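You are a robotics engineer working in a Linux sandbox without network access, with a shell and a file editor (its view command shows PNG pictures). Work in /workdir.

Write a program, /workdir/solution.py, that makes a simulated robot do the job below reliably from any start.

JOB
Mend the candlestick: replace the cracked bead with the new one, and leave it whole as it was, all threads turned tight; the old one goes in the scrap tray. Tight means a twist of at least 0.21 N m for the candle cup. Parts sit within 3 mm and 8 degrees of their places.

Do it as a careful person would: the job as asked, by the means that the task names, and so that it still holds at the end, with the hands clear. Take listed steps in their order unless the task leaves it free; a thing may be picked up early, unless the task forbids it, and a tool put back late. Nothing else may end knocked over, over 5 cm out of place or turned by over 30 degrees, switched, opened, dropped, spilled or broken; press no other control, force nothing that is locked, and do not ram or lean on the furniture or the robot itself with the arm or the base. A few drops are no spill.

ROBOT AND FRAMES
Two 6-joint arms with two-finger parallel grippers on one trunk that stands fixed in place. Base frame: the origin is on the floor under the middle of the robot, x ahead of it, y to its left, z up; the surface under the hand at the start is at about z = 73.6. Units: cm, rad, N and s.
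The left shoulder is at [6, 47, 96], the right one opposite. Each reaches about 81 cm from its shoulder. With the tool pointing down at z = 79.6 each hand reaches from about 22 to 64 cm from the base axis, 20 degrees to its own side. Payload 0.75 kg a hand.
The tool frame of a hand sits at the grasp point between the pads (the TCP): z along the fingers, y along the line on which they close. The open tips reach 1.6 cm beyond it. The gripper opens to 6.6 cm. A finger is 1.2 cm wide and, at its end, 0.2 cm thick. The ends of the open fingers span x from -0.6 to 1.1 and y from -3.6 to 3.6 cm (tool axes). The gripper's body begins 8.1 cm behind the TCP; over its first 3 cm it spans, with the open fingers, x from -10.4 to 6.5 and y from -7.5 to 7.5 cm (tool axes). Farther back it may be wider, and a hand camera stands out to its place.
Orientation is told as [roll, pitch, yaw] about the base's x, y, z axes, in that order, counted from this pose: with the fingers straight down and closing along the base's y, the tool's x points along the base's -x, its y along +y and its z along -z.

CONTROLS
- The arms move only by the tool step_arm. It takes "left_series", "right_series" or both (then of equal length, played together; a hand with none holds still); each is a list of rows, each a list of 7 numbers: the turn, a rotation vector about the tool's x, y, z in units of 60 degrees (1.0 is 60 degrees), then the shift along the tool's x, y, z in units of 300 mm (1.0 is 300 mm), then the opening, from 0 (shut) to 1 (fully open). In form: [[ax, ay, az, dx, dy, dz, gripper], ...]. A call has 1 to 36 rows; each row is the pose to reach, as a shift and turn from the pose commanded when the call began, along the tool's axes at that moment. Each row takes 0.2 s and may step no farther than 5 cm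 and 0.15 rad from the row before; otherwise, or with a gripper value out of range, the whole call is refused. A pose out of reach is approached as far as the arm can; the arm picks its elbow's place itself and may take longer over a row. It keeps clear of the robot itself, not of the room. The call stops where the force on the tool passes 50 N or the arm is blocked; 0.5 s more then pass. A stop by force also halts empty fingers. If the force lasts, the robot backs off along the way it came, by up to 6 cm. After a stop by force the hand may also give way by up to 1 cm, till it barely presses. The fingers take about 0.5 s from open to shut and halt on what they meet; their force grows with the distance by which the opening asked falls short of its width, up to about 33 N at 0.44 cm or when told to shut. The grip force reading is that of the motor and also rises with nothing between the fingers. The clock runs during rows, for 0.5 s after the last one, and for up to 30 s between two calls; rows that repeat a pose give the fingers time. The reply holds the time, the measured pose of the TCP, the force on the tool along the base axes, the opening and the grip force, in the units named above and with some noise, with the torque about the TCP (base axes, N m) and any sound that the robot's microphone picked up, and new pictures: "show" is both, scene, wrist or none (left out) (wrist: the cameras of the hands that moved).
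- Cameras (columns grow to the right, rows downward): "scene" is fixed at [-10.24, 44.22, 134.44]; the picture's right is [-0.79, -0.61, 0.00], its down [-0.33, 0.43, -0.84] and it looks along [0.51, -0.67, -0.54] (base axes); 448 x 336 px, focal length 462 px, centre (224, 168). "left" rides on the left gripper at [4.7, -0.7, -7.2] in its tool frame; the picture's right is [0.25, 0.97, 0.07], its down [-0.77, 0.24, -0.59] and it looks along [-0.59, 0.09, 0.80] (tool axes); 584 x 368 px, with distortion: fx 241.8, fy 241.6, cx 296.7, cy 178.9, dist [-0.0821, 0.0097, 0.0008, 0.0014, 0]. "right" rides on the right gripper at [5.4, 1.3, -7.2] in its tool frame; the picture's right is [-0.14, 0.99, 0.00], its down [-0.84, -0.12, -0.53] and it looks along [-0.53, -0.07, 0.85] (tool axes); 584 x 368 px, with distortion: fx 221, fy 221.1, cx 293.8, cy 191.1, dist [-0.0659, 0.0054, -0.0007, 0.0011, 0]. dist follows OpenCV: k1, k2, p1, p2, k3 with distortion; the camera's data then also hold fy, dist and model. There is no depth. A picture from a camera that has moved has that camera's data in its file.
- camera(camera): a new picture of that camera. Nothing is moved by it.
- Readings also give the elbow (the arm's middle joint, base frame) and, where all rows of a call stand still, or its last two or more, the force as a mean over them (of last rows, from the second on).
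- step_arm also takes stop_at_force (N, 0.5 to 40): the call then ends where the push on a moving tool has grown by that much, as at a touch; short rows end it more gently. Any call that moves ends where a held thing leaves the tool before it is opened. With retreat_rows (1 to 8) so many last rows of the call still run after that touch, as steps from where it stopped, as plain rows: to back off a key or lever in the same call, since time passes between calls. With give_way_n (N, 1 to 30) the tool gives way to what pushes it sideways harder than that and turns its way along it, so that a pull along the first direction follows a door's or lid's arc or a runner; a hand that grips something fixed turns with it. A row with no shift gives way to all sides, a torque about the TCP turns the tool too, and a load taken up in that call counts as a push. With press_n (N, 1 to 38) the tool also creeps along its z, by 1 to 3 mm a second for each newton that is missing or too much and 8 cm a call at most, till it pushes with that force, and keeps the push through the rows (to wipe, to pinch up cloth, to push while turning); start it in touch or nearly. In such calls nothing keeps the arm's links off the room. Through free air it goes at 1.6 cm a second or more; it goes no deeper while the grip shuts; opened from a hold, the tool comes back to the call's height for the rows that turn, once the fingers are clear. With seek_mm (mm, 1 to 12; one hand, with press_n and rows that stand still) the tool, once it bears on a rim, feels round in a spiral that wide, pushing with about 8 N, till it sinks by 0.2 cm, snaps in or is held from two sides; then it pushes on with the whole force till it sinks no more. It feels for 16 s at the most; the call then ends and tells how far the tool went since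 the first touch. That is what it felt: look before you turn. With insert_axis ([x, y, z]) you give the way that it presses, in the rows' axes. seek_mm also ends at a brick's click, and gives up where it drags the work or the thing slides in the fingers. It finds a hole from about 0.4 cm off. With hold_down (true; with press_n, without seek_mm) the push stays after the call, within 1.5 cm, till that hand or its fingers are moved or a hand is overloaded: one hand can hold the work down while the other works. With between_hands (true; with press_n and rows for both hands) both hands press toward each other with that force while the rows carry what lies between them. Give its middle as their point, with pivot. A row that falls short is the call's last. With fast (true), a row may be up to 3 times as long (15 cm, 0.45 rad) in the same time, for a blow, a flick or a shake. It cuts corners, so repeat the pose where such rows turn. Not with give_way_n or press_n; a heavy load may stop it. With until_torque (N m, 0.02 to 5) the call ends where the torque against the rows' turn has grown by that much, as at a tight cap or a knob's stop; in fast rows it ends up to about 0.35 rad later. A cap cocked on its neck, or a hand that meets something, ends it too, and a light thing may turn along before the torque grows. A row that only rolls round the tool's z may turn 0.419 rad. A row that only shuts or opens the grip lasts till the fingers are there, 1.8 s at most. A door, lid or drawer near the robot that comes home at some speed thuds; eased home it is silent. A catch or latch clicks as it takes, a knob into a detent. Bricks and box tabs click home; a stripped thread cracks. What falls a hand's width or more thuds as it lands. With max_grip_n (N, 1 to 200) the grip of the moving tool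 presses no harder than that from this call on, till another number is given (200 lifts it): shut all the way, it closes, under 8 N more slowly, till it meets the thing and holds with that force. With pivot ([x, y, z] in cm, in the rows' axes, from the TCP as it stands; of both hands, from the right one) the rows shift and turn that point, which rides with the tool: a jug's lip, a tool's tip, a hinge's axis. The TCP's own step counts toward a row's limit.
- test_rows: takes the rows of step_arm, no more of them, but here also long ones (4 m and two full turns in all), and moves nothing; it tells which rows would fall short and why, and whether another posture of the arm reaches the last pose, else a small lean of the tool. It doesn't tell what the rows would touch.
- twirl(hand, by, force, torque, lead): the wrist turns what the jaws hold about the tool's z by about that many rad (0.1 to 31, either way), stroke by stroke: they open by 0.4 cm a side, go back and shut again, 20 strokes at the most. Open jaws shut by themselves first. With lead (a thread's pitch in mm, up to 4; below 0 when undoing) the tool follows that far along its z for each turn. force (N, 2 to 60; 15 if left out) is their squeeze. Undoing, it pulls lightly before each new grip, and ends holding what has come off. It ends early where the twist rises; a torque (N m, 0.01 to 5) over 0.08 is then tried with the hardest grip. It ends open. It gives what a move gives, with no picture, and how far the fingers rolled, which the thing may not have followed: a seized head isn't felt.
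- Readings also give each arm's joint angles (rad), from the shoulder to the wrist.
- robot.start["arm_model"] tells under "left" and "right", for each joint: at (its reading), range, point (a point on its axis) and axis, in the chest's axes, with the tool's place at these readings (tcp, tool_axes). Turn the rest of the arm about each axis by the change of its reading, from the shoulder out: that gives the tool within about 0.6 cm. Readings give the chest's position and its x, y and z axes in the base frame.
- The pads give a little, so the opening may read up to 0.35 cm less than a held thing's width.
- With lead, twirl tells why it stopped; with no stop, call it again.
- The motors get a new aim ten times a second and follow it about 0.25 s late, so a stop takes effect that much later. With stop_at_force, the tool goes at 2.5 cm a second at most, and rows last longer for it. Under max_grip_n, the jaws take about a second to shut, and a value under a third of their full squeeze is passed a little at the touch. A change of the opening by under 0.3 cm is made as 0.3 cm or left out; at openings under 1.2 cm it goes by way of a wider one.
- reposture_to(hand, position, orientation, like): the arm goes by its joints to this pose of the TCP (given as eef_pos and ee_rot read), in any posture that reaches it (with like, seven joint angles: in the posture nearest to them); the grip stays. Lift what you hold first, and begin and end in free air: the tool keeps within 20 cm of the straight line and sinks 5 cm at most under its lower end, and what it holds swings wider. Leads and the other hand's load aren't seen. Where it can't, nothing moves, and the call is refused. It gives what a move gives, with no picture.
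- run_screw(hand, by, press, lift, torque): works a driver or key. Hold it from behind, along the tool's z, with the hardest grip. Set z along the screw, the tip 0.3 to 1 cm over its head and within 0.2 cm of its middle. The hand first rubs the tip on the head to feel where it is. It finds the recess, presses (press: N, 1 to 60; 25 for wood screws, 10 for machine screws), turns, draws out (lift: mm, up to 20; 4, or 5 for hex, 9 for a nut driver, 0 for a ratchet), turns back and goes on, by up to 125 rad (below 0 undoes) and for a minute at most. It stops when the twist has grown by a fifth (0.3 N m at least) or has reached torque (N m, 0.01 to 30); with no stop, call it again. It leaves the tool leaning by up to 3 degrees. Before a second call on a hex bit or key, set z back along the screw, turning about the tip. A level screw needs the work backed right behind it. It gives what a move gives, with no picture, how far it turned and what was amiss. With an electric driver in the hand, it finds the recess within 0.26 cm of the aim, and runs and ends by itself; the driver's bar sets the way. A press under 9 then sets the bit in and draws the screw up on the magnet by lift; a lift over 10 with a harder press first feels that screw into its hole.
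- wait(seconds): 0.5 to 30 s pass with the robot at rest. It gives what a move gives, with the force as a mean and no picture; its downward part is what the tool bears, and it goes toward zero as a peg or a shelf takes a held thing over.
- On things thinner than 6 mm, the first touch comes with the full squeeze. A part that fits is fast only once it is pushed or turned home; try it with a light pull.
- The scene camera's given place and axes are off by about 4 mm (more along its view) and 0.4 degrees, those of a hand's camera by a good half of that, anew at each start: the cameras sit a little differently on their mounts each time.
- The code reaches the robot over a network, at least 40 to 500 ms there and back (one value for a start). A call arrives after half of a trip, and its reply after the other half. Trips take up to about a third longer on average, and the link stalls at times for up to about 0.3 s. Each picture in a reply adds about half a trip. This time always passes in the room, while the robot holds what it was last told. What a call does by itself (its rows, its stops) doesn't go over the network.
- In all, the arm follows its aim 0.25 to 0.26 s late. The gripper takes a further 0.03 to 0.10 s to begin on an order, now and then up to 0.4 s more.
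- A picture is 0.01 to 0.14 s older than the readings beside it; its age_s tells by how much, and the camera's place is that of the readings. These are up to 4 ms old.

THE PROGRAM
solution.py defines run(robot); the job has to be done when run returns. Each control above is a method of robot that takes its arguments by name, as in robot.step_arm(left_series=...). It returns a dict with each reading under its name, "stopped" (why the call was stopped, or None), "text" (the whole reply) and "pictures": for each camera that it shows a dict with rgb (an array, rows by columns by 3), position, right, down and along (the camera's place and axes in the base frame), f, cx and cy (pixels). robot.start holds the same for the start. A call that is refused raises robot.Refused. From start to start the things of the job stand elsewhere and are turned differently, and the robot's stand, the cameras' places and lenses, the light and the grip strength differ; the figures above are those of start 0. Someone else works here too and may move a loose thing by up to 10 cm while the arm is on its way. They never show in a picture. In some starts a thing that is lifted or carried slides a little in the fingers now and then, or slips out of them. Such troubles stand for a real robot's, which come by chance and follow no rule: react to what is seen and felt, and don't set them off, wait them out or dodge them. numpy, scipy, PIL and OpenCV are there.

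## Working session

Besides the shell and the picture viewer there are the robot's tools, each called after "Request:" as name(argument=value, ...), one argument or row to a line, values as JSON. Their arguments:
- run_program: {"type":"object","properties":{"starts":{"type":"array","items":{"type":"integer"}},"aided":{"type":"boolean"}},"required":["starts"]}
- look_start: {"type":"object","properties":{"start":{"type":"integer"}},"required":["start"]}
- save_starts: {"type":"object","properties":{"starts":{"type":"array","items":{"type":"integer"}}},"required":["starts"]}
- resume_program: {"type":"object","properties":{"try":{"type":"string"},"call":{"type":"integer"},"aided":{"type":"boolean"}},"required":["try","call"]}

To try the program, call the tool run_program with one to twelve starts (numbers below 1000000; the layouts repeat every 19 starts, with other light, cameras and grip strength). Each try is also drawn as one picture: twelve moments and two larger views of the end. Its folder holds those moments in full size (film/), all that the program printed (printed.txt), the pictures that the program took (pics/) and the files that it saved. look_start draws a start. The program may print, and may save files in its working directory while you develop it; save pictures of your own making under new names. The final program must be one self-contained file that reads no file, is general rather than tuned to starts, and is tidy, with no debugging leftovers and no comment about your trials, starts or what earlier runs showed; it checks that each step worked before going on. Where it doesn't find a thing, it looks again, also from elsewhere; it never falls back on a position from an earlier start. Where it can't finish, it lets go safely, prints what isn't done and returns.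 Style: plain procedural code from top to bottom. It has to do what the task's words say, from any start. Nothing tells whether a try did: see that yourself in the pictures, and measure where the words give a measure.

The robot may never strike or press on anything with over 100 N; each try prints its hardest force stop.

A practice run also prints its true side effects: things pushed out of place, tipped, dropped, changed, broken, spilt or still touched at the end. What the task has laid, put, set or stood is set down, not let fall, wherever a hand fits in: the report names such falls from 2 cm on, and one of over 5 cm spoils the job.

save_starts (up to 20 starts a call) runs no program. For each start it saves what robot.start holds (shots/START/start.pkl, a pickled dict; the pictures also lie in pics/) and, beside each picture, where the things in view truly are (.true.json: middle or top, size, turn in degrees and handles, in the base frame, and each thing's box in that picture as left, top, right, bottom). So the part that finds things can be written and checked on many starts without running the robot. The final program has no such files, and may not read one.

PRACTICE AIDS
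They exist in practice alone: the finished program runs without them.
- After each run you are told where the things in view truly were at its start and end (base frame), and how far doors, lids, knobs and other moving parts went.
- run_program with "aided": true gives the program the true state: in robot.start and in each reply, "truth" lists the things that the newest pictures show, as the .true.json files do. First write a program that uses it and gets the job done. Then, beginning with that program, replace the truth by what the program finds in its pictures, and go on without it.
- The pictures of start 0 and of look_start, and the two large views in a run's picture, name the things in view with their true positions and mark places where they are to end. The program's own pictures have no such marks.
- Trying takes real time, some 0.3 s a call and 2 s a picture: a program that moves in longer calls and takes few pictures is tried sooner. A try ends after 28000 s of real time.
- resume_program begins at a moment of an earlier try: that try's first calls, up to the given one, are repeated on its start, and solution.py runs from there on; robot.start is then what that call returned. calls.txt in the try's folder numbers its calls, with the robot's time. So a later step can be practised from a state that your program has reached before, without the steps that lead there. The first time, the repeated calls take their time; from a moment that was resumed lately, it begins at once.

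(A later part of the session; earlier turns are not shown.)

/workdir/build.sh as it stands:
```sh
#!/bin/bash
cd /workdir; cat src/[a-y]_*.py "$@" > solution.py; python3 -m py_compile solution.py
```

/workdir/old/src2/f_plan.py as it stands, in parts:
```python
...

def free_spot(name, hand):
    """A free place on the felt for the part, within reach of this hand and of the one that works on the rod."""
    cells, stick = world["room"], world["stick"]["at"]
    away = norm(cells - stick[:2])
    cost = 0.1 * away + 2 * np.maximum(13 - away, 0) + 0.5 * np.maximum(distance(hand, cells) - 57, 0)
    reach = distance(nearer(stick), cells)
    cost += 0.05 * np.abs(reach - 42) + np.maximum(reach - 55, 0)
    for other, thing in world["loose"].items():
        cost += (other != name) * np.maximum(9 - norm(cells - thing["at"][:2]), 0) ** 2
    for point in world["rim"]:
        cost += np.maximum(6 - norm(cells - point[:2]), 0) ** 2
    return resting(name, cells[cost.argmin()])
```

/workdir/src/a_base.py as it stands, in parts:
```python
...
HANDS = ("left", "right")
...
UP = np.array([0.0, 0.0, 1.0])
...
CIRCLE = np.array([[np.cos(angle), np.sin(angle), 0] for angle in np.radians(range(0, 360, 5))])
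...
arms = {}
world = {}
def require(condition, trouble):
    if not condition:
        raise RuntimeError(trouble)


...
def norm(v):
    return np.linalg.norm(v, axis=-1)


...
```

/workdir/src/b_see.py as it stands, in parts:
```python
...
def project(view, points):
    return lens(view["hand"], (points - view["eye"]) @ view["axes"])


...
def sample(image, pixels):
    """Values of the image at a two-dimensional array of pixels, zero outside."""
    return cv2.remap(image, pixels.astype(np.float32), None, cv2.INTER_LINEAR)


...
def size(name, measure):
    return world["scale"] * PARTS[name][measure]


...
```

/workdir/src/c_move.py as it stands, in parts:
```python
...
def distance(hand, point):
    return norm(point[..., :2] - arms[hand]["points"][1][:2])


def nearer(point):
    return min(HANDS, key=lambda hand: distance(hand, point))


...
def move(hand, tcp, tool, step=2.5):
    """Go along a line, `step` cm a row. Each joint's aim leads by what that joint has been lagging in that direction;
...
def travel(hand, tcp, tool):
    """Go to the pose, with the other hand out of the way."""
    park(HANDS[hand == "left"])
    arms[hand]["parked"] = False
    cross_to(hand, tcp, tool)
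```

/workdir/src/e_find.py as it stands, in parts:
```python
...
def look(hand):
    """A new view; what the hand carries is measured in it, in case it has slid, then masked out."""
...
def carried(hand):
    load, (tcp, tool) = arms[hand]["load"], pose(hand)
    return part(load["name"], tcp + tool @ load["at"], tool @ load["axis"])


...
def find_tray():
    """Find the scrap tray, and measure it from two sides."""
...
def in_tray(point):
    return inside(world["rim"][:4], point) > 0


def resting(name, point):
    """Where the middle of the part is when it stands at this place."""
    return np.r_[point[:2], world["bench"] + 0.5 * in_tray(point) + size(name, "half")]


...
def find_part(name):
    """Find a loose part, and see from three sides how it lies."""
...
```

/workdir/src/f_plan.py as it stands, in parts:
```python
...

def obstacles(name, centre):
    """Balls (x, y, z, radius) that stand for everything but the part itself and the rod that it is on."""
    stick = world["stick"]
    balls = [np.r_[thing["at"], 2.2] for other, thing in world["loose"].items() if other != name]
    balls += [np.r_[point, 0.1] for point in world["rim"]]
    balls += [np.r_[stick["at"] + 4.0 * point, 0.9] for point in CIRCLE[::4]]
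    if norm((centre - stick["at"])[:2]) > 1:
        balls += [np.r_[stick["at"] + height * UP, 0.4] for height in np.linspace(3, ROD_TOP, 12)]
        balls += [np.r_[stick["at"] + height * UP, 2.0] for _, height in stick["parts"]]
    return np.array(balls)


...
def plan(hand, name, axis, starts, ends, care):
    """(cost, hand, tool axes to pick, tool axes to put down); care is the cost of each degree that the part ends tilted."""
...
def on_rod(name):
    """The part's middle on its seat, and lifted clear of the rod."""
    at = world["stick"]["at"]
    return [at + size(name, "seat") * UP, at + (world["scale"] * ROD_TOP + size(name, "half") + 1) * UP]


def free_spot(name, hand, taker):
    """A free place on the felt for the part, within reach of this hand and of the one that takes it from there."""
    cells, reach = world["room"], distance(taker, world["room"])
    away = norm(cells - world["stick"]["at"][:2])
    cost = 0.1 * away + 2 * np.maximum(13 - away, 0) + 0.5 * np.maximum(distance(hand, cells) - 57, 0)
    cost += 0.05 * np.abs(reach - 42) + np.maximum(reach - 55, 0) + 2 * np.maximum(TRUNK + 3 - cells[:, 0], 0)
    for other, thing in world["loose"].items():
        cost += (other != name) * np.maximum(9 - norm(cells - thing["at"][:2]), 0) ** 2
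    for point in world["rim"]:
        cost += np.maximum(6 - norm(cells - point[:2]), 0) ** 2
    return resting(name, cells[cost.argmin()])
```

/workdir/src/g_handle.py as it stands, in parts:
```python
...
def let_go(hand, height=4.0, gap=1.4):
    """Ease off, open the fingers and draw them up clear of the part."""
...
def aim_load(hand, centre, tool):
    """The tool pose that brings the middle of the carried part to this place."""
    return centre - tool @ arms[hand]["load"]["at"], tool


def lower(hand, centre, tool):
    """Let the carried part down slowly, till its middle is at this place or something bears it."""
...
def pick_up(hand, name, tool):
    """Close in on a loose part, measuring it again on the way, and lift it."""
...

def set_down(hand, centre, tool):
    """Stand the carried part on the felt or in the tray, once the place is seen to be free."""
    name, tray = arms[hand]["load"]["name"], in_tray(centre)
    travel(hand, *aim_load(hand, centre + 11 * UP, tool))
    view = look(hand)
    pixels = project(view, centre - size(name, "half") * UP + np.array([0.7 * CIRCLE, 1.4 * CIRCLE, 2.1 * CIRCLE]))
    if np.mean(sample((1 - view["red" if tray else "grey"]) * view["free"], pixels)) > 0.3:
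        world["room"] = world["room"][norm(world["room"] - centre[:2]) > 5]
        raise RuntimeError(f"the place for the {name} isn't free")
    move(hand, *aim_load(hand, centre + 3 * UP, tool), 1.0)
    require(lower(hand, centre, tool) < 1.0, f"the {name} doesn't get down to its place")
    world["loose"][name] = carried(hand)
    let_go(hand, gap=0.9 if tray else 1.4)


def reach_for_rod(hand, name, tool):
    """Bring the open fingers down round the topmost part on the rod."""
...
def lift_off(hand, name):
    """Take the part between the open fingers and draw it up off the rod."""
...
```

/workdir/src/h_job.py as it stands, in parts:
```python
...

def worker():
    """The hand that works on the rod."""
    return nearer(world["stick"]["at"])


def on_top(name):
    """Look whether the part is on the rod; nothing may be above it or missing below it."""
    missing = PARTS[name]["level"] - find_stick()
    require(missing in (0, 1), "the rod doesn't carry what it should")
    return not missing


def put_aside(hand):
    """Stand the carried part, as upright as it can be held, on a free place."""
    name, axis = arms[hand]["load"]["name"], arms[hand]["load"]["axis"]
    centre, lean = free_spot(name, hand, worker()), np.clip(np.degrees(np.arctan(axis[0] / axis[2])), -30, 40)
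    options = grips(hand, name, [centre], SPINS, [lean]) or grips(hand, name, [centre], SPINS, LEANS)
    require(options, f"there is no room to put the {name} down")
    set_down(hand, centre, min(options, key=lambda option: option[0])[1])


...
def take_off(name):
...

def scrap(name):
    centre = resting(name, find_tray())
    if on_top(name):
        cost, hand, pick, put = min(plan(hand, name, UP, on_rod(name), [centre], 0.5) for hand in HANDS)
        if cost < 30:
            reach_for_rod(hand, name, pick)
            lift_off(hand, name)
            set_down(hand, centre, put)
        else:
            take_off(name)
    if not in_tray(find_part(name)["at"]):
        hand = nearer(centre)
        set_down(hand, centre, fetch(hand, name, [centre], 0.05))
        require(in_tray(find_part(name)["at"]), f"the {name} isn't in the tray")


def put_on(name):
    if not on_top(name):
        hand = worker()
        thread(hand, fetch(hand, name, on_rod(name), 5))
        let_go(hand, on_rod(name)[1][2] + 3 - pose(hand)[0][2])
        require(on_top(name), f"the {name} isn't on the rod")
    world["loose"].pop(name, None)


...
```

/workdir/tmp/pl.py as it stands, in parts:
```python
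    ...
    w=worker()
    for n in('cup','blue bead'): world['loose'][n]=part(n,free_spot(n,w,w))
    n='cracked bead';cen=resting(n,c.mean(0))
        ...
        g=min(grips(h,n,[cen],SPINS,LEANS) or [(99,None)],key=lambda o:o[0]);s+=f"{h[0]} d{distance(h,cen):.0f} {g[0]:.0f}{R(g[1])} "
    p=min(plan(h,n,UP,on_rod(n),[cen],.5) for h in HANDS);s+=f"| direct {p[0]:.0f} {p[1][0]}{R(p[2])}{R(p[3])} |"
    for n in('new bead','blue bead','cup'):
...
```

View /workdir/tmp/m.png

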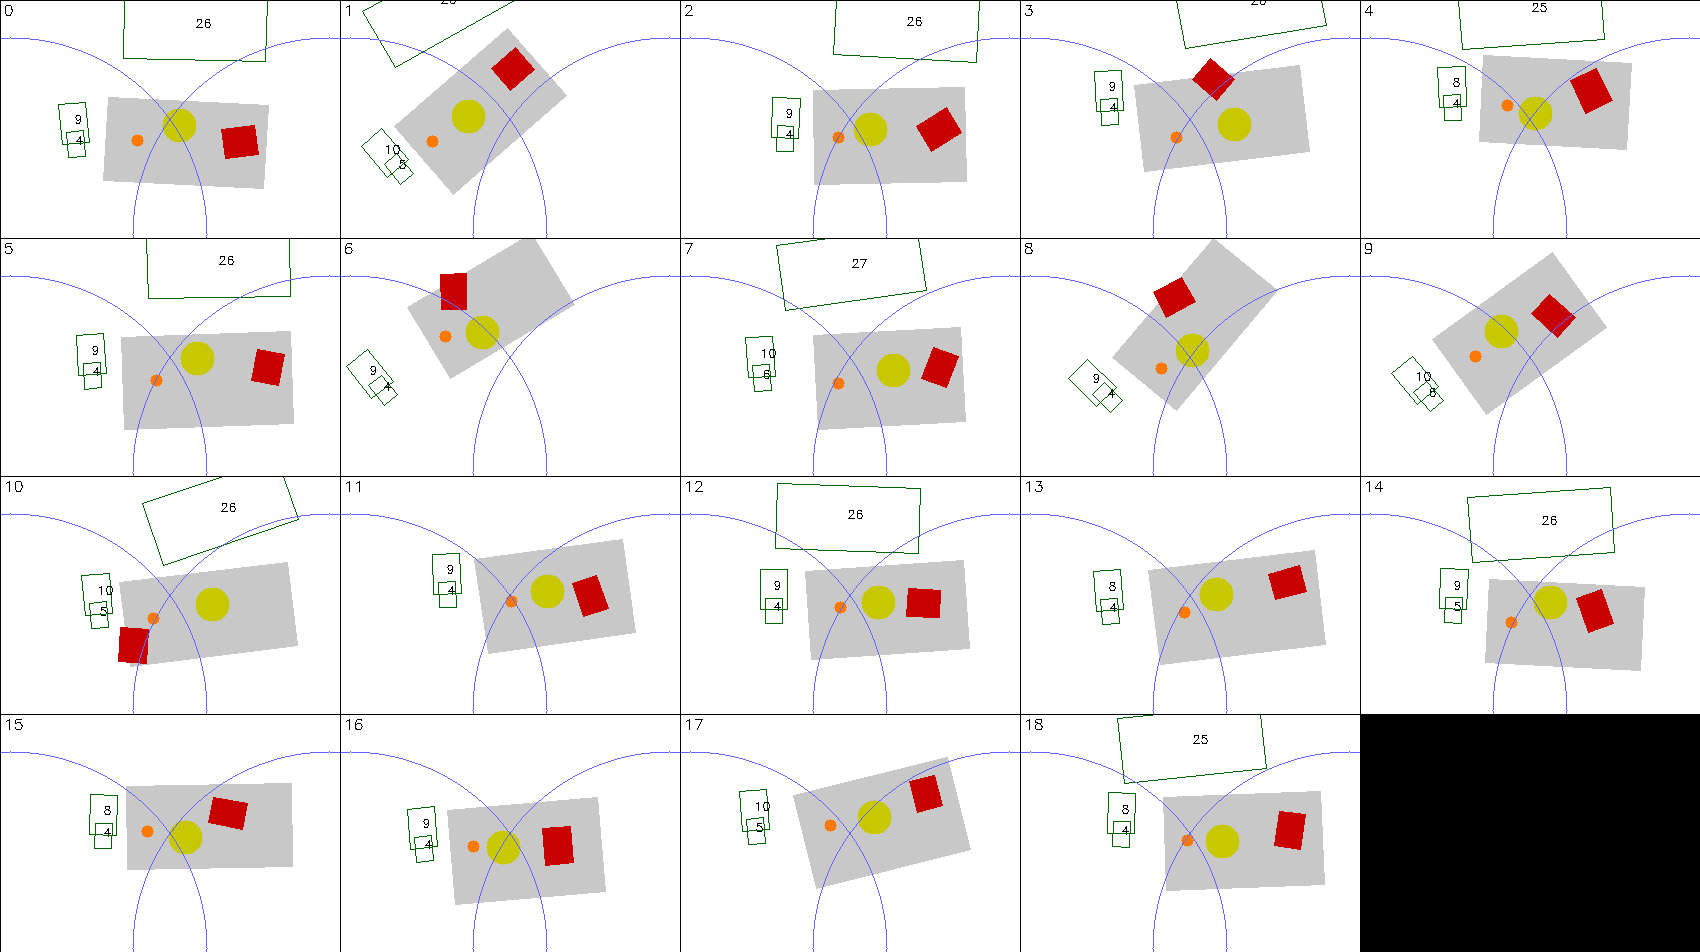

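```bash
cd /workdir && python3 - <<'E'
from tmp.ed import *
sub('f_plan.py','np.r_[point, 0.1] for point in world["rim"]','np.r_[point, -0.5] for point in world["rim"]')
sub('f_plan.py','''"""Balls (x, y, z, radius) that stand for everything but the part itself and the rod that it is on."""''','''"""Points (x, y, z, extra clearance) that stand for everything but the part itself and the rod that it is on."""''')
fn('h_job.py','worker','''
def worker():
    """The hand that works on the rod."""
    return nearer(world["stick"]["at"])


def taker(name):
    """The hand that brings the part to where it belongs."""
    return nearer(world["rim"].mean(0)) if name == "cracked bead" else worker()
''')
sub('h_job.py','free_spot(name, hand, worker()), np','free_spot(name, hand), np')
fn('h_job.py','fetch','''
def fetch(name, ends, care):
    """Pick up a loose part so that it can be held upright at these places; gives the tool axes for that.
    A part that lies tipped or out of reach is first stood up nearer, by either hand."""
    for limit in (11, 16, 20, 25, 30):
        thing = find_part(name)
        cost, hand, pick, put = plan(taker(name), name, thing["axis"], [thing["at"]], ends, care)
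        if cost < limit + 15 * in_tray(ends[0]):
            pick_up(hand, name, pick)
            return put
        options = [plan(hand, name, thing["axis"], [thing["at"]], [free_spot(name, hand)], 0.5) for hand in HANDS]
        cost, hand, pick, put = min(options)
        require(cost < np.inf, f"no hand gets at the {name}")
        pick_up(hand, name, pick)
        set_down(hand, free_spot(name, hand), put)
    raise RuntimeError(f"the {name} can't be got upright within reach")
''')
fn('h_job.py','scrap','''
def scrap(name):
    centre = resting(name, find_tray())
    if on_top(name):
        cost, hand, pick, put = min(plan(hand, name, UP, on_rod(name), [centre], 0.3) for hand in HANDS)
        if cost < 11:
            reach_for_rod(hand, name, pick)
            lift_off(hand, name)
            set_down(hand, centre, put)
        else:
            take_off(name)
    if not in_tray(find_part(name)["at"]):
        set_down(taker(name), centre, fetch(name, [centre], 0.15))
        require(in_tray(find_part(name)["at"]), f"the {name} isn't in the tray")
''')
sub('h_job.py','fetch(hand, name, on_rod(name), 5)','fetch(name, on_rod(name), 5)')
sub('f_plan.py','def free_spot(name, hand, taker):','def free_spot(name, hand):')
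sub('f_plan.py','distance(taker, world["room"])','distance(taker(name), world["room"])')
fn('g_handle.py','set_down','''
def set_down(hand, centre, tool):
    """Stand the carried part on the felt or in the tray, once the place is seen to be free."""
    name, tray = arms[hand]["load"]["name"], in_tray(centre)
    travel(hand, *aim_load(hand, centre + 11 * UP, tool))
    view = look(hand)
    pixels = project(view, centre - size(name, "half") * UP + np.array([0.7 * CIRCLE, 1.4 * CIRCLE, 2.1 * CIRCLE]))
    if np.mean(sample((1 - view["red" if tray else "grey"]) * view["free"], pixels)) < 0.3:
        move(hand, *aim_load(hand, centre + 3 * UP, tool), 1.0)
        look(hand)
        if lower(hand, centre, tool) < 1.0:
            world["loose"][name] = carried(hand)
            return let_go(hand, gap=0.9 if tray else 1.4)
    world["room"] = world["room"][norm(world["room"] - centre[:2]) > 5]
    raise RuntimeError(f"the place for the {name} isn't free")
''')
E
python3 - <<'E'
s=open('/workdir/src/h_job.py').read();i=s.index('def worker');j=s.index('def on_top');blk=s[i:j]
open('/workdir/src/h_job.py','w').write(s[:i]+s[j:])
s=open('/workdir/src/f_plan.py').read();i=s.index('def obstacles');open('/workdir/src/f_plan.py','w').write(s[:i]+blk+s[i:])
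E
sed -i 's/free_spot(n,w,w)/free_spot(n,w)/; s/\[cen\],.5)/[cen],.3)/' tmp/pl.py; python3 tmp/pl.py -0.7 | cut -c1-150; ./build.sh exp/log.py
```

```text
 0 b73.7 r tray [ 33. -21.] l d73 99- r d38 0(44,-0) | direct 1 r(54,-0)(44,-0) | new d63 6(34,20) blu d55 1(67,-0) cup d42 1(119,-0)
 1 b74.3 l tray [55. -1.] l d68 9(-45,30) r d67 5(43,30) | direct 12 l(-15,30)(-45,30) | new d37 1(-41,-0) blu d55 1(-26,-0) cup d39 1(-86,-0)
 2 b73.8 r tray [ 37. -26.] l d79 99- r d37 0(34,-0) | direct 0 r(53,-0)(34,-0) | new d58 3(1,10) blu d48 1(38,-0) cup d38 1(115,-0)
 3 b73.6 r tray [52. -7.] l d71 11(-50,40) r d61 6(11,10) | direct 7 r(46,10)(11,10) | new d59 2(91,10) blu d51 1(62,-0) cup d42 0(31,-0)
 4 b73.2 r tray [ 48. -18.] l d78 99- r d51 0(94,-0) | direct 2 r(52,10)(-26,10) | new d66 inf- blu d40 3(-112,10) cup d45 3(138,10)
 5 b73.7 r tray [ 37. -29.] l d82 99- r d36 0(90,-0) | direct 0 r(49,-0)(90,-0) | new d58 2(62,10) blu d49 0(94,-0) cup d39 0(86,-0)
 6 b73.7 l tray [59. 17.] l d61 6(-30,10) r d83 99- | direct 7 l(-43,10)(-30,10) | new d49 3(175,10) blu d46 5(-133,10) cup d52 3(94,10)
 7 b74.9 r tray [ 37. -26.] l d80 99- r d37 0(34,-0) | direct 0 r(49,-0)(34,-0) | new d57 1(3,-0) blu d32 1(-11,-0) cup d49 0(64,-0)
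 8 b73.6 r tray [58.  5.] l d67 13(-39,30) r d73 99- | direct 16 l(-53,30)(-39,30) | new d63 8(31,20) blu d57 5(155,10) cup d56 4(-51,10)
 9 b74.9 l tray [52. -7.] l d71 99- r d61 6(-19,20) | direct 17 r(53,40)(-19,20) | new d46 3(48,10) blu d45 3(88,10) cup d48 3(-173,10)
10 b74.2 r tray [25. 11.] l d41 0(-62,-0) r d61 3(102,20) | direct 5 r(48,10)(102,10) | new d59 3(122,10) blu d49 1(63,-0) cup d42 0(32,-0)
11 b73.8 r tray [ 40. -24.] l d78 99- r d41 1(-85,-0) | direct 1 r(46,-0)(-85,-0) | new d57 1(-4,-0) blu d52 1(61,-0) cup d47 0(61,-0)
12 b73.7 r tray [ 38. -22.] l d76 99- r d40 0(9,-0) | direct 0 r(51,-0)(9,-0) | new d58 2(89,10) blu d52 1(35,-0) cup d37 1(114,-0)
13 b73.1 r tray [ 44. -29.] l d85 99- r d42 0(26,-0) | direct 0 r(49,-0)(26,-0) | new d57 1(-151,-0) blu d40 0(12,-0) cup d41 0(87,-0)
14 b74.0 r tray [ 35. -19.] l d72 99- r d40 1(134,-0) | direct 1 r(52,-0)(134,-0) | new d58 2(94,10) blu d29 1(40,-0) cup d37 1(60,-0)
15 b73.1 r tray [ 46. -17.] l d75 99- r d50 0(7,-0) | direct 0 r(52,-0)(7,-0) | new d64 inf- blu d38 0(4,-0) cup d42 0(16,-0)
16 b73.6 l tray [ 36. -14.] l d68 20(-34,40) r d45 0(77,-0) | direct 2 r(59,10)(77,10) | new d47 4(99,-0) blu d50 2(-42,-0) cup d41 1(32,-0)
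17 b74.6 r tray [ 52. -22.] l d83 99- r d52 0(88,-0) | direct 2 r(46,-0)(88,-0) | new d64 6(25,30) blu d49 2(59,-0) cup d42 2(-14,-0)
18 b73.2 r tray [ 41. -30.] l d84 99- r d39 0(87,-0) | direct 0 r(50,-0)(87,-0) | new d57 2(-4,-0) blu d48 1(64,-0) cup d36 0(-14,-0)
```

```bash
cd /workdir && python3 - <<'E'
from tmp.ed import *
fn('h_job.py','scrap','''
def scrap(name):
    """Bring the part to the tray: straight from the rod where one hand reaches both, else by way of the felt."""
    if on_top(name):
        centre = resting(name, world["rim"].mean(0))
        cost, hand, pick, put = min(plan(hand, name, UP, on_rod(name), [centre], 0.3) for hand in HANDS)
        if cost < 11:
            reach_for_rod(hand, name, pick)
            lift_off(hand, name)
            set_down(hand, centre, put)
        else:
            take_off(name)
    for _ in range(3):
        centre = resting(name, find_tray())
        if in_tray(find_part(name)["at"]):
            return
        set_down(taker(name), centre, fetch(name, [centre], 0.15))
    raise RuntimeError(f"the {name} isn't in the tray")
''')
E
./build.sh exp/log.py
```

```text
(no output)
```

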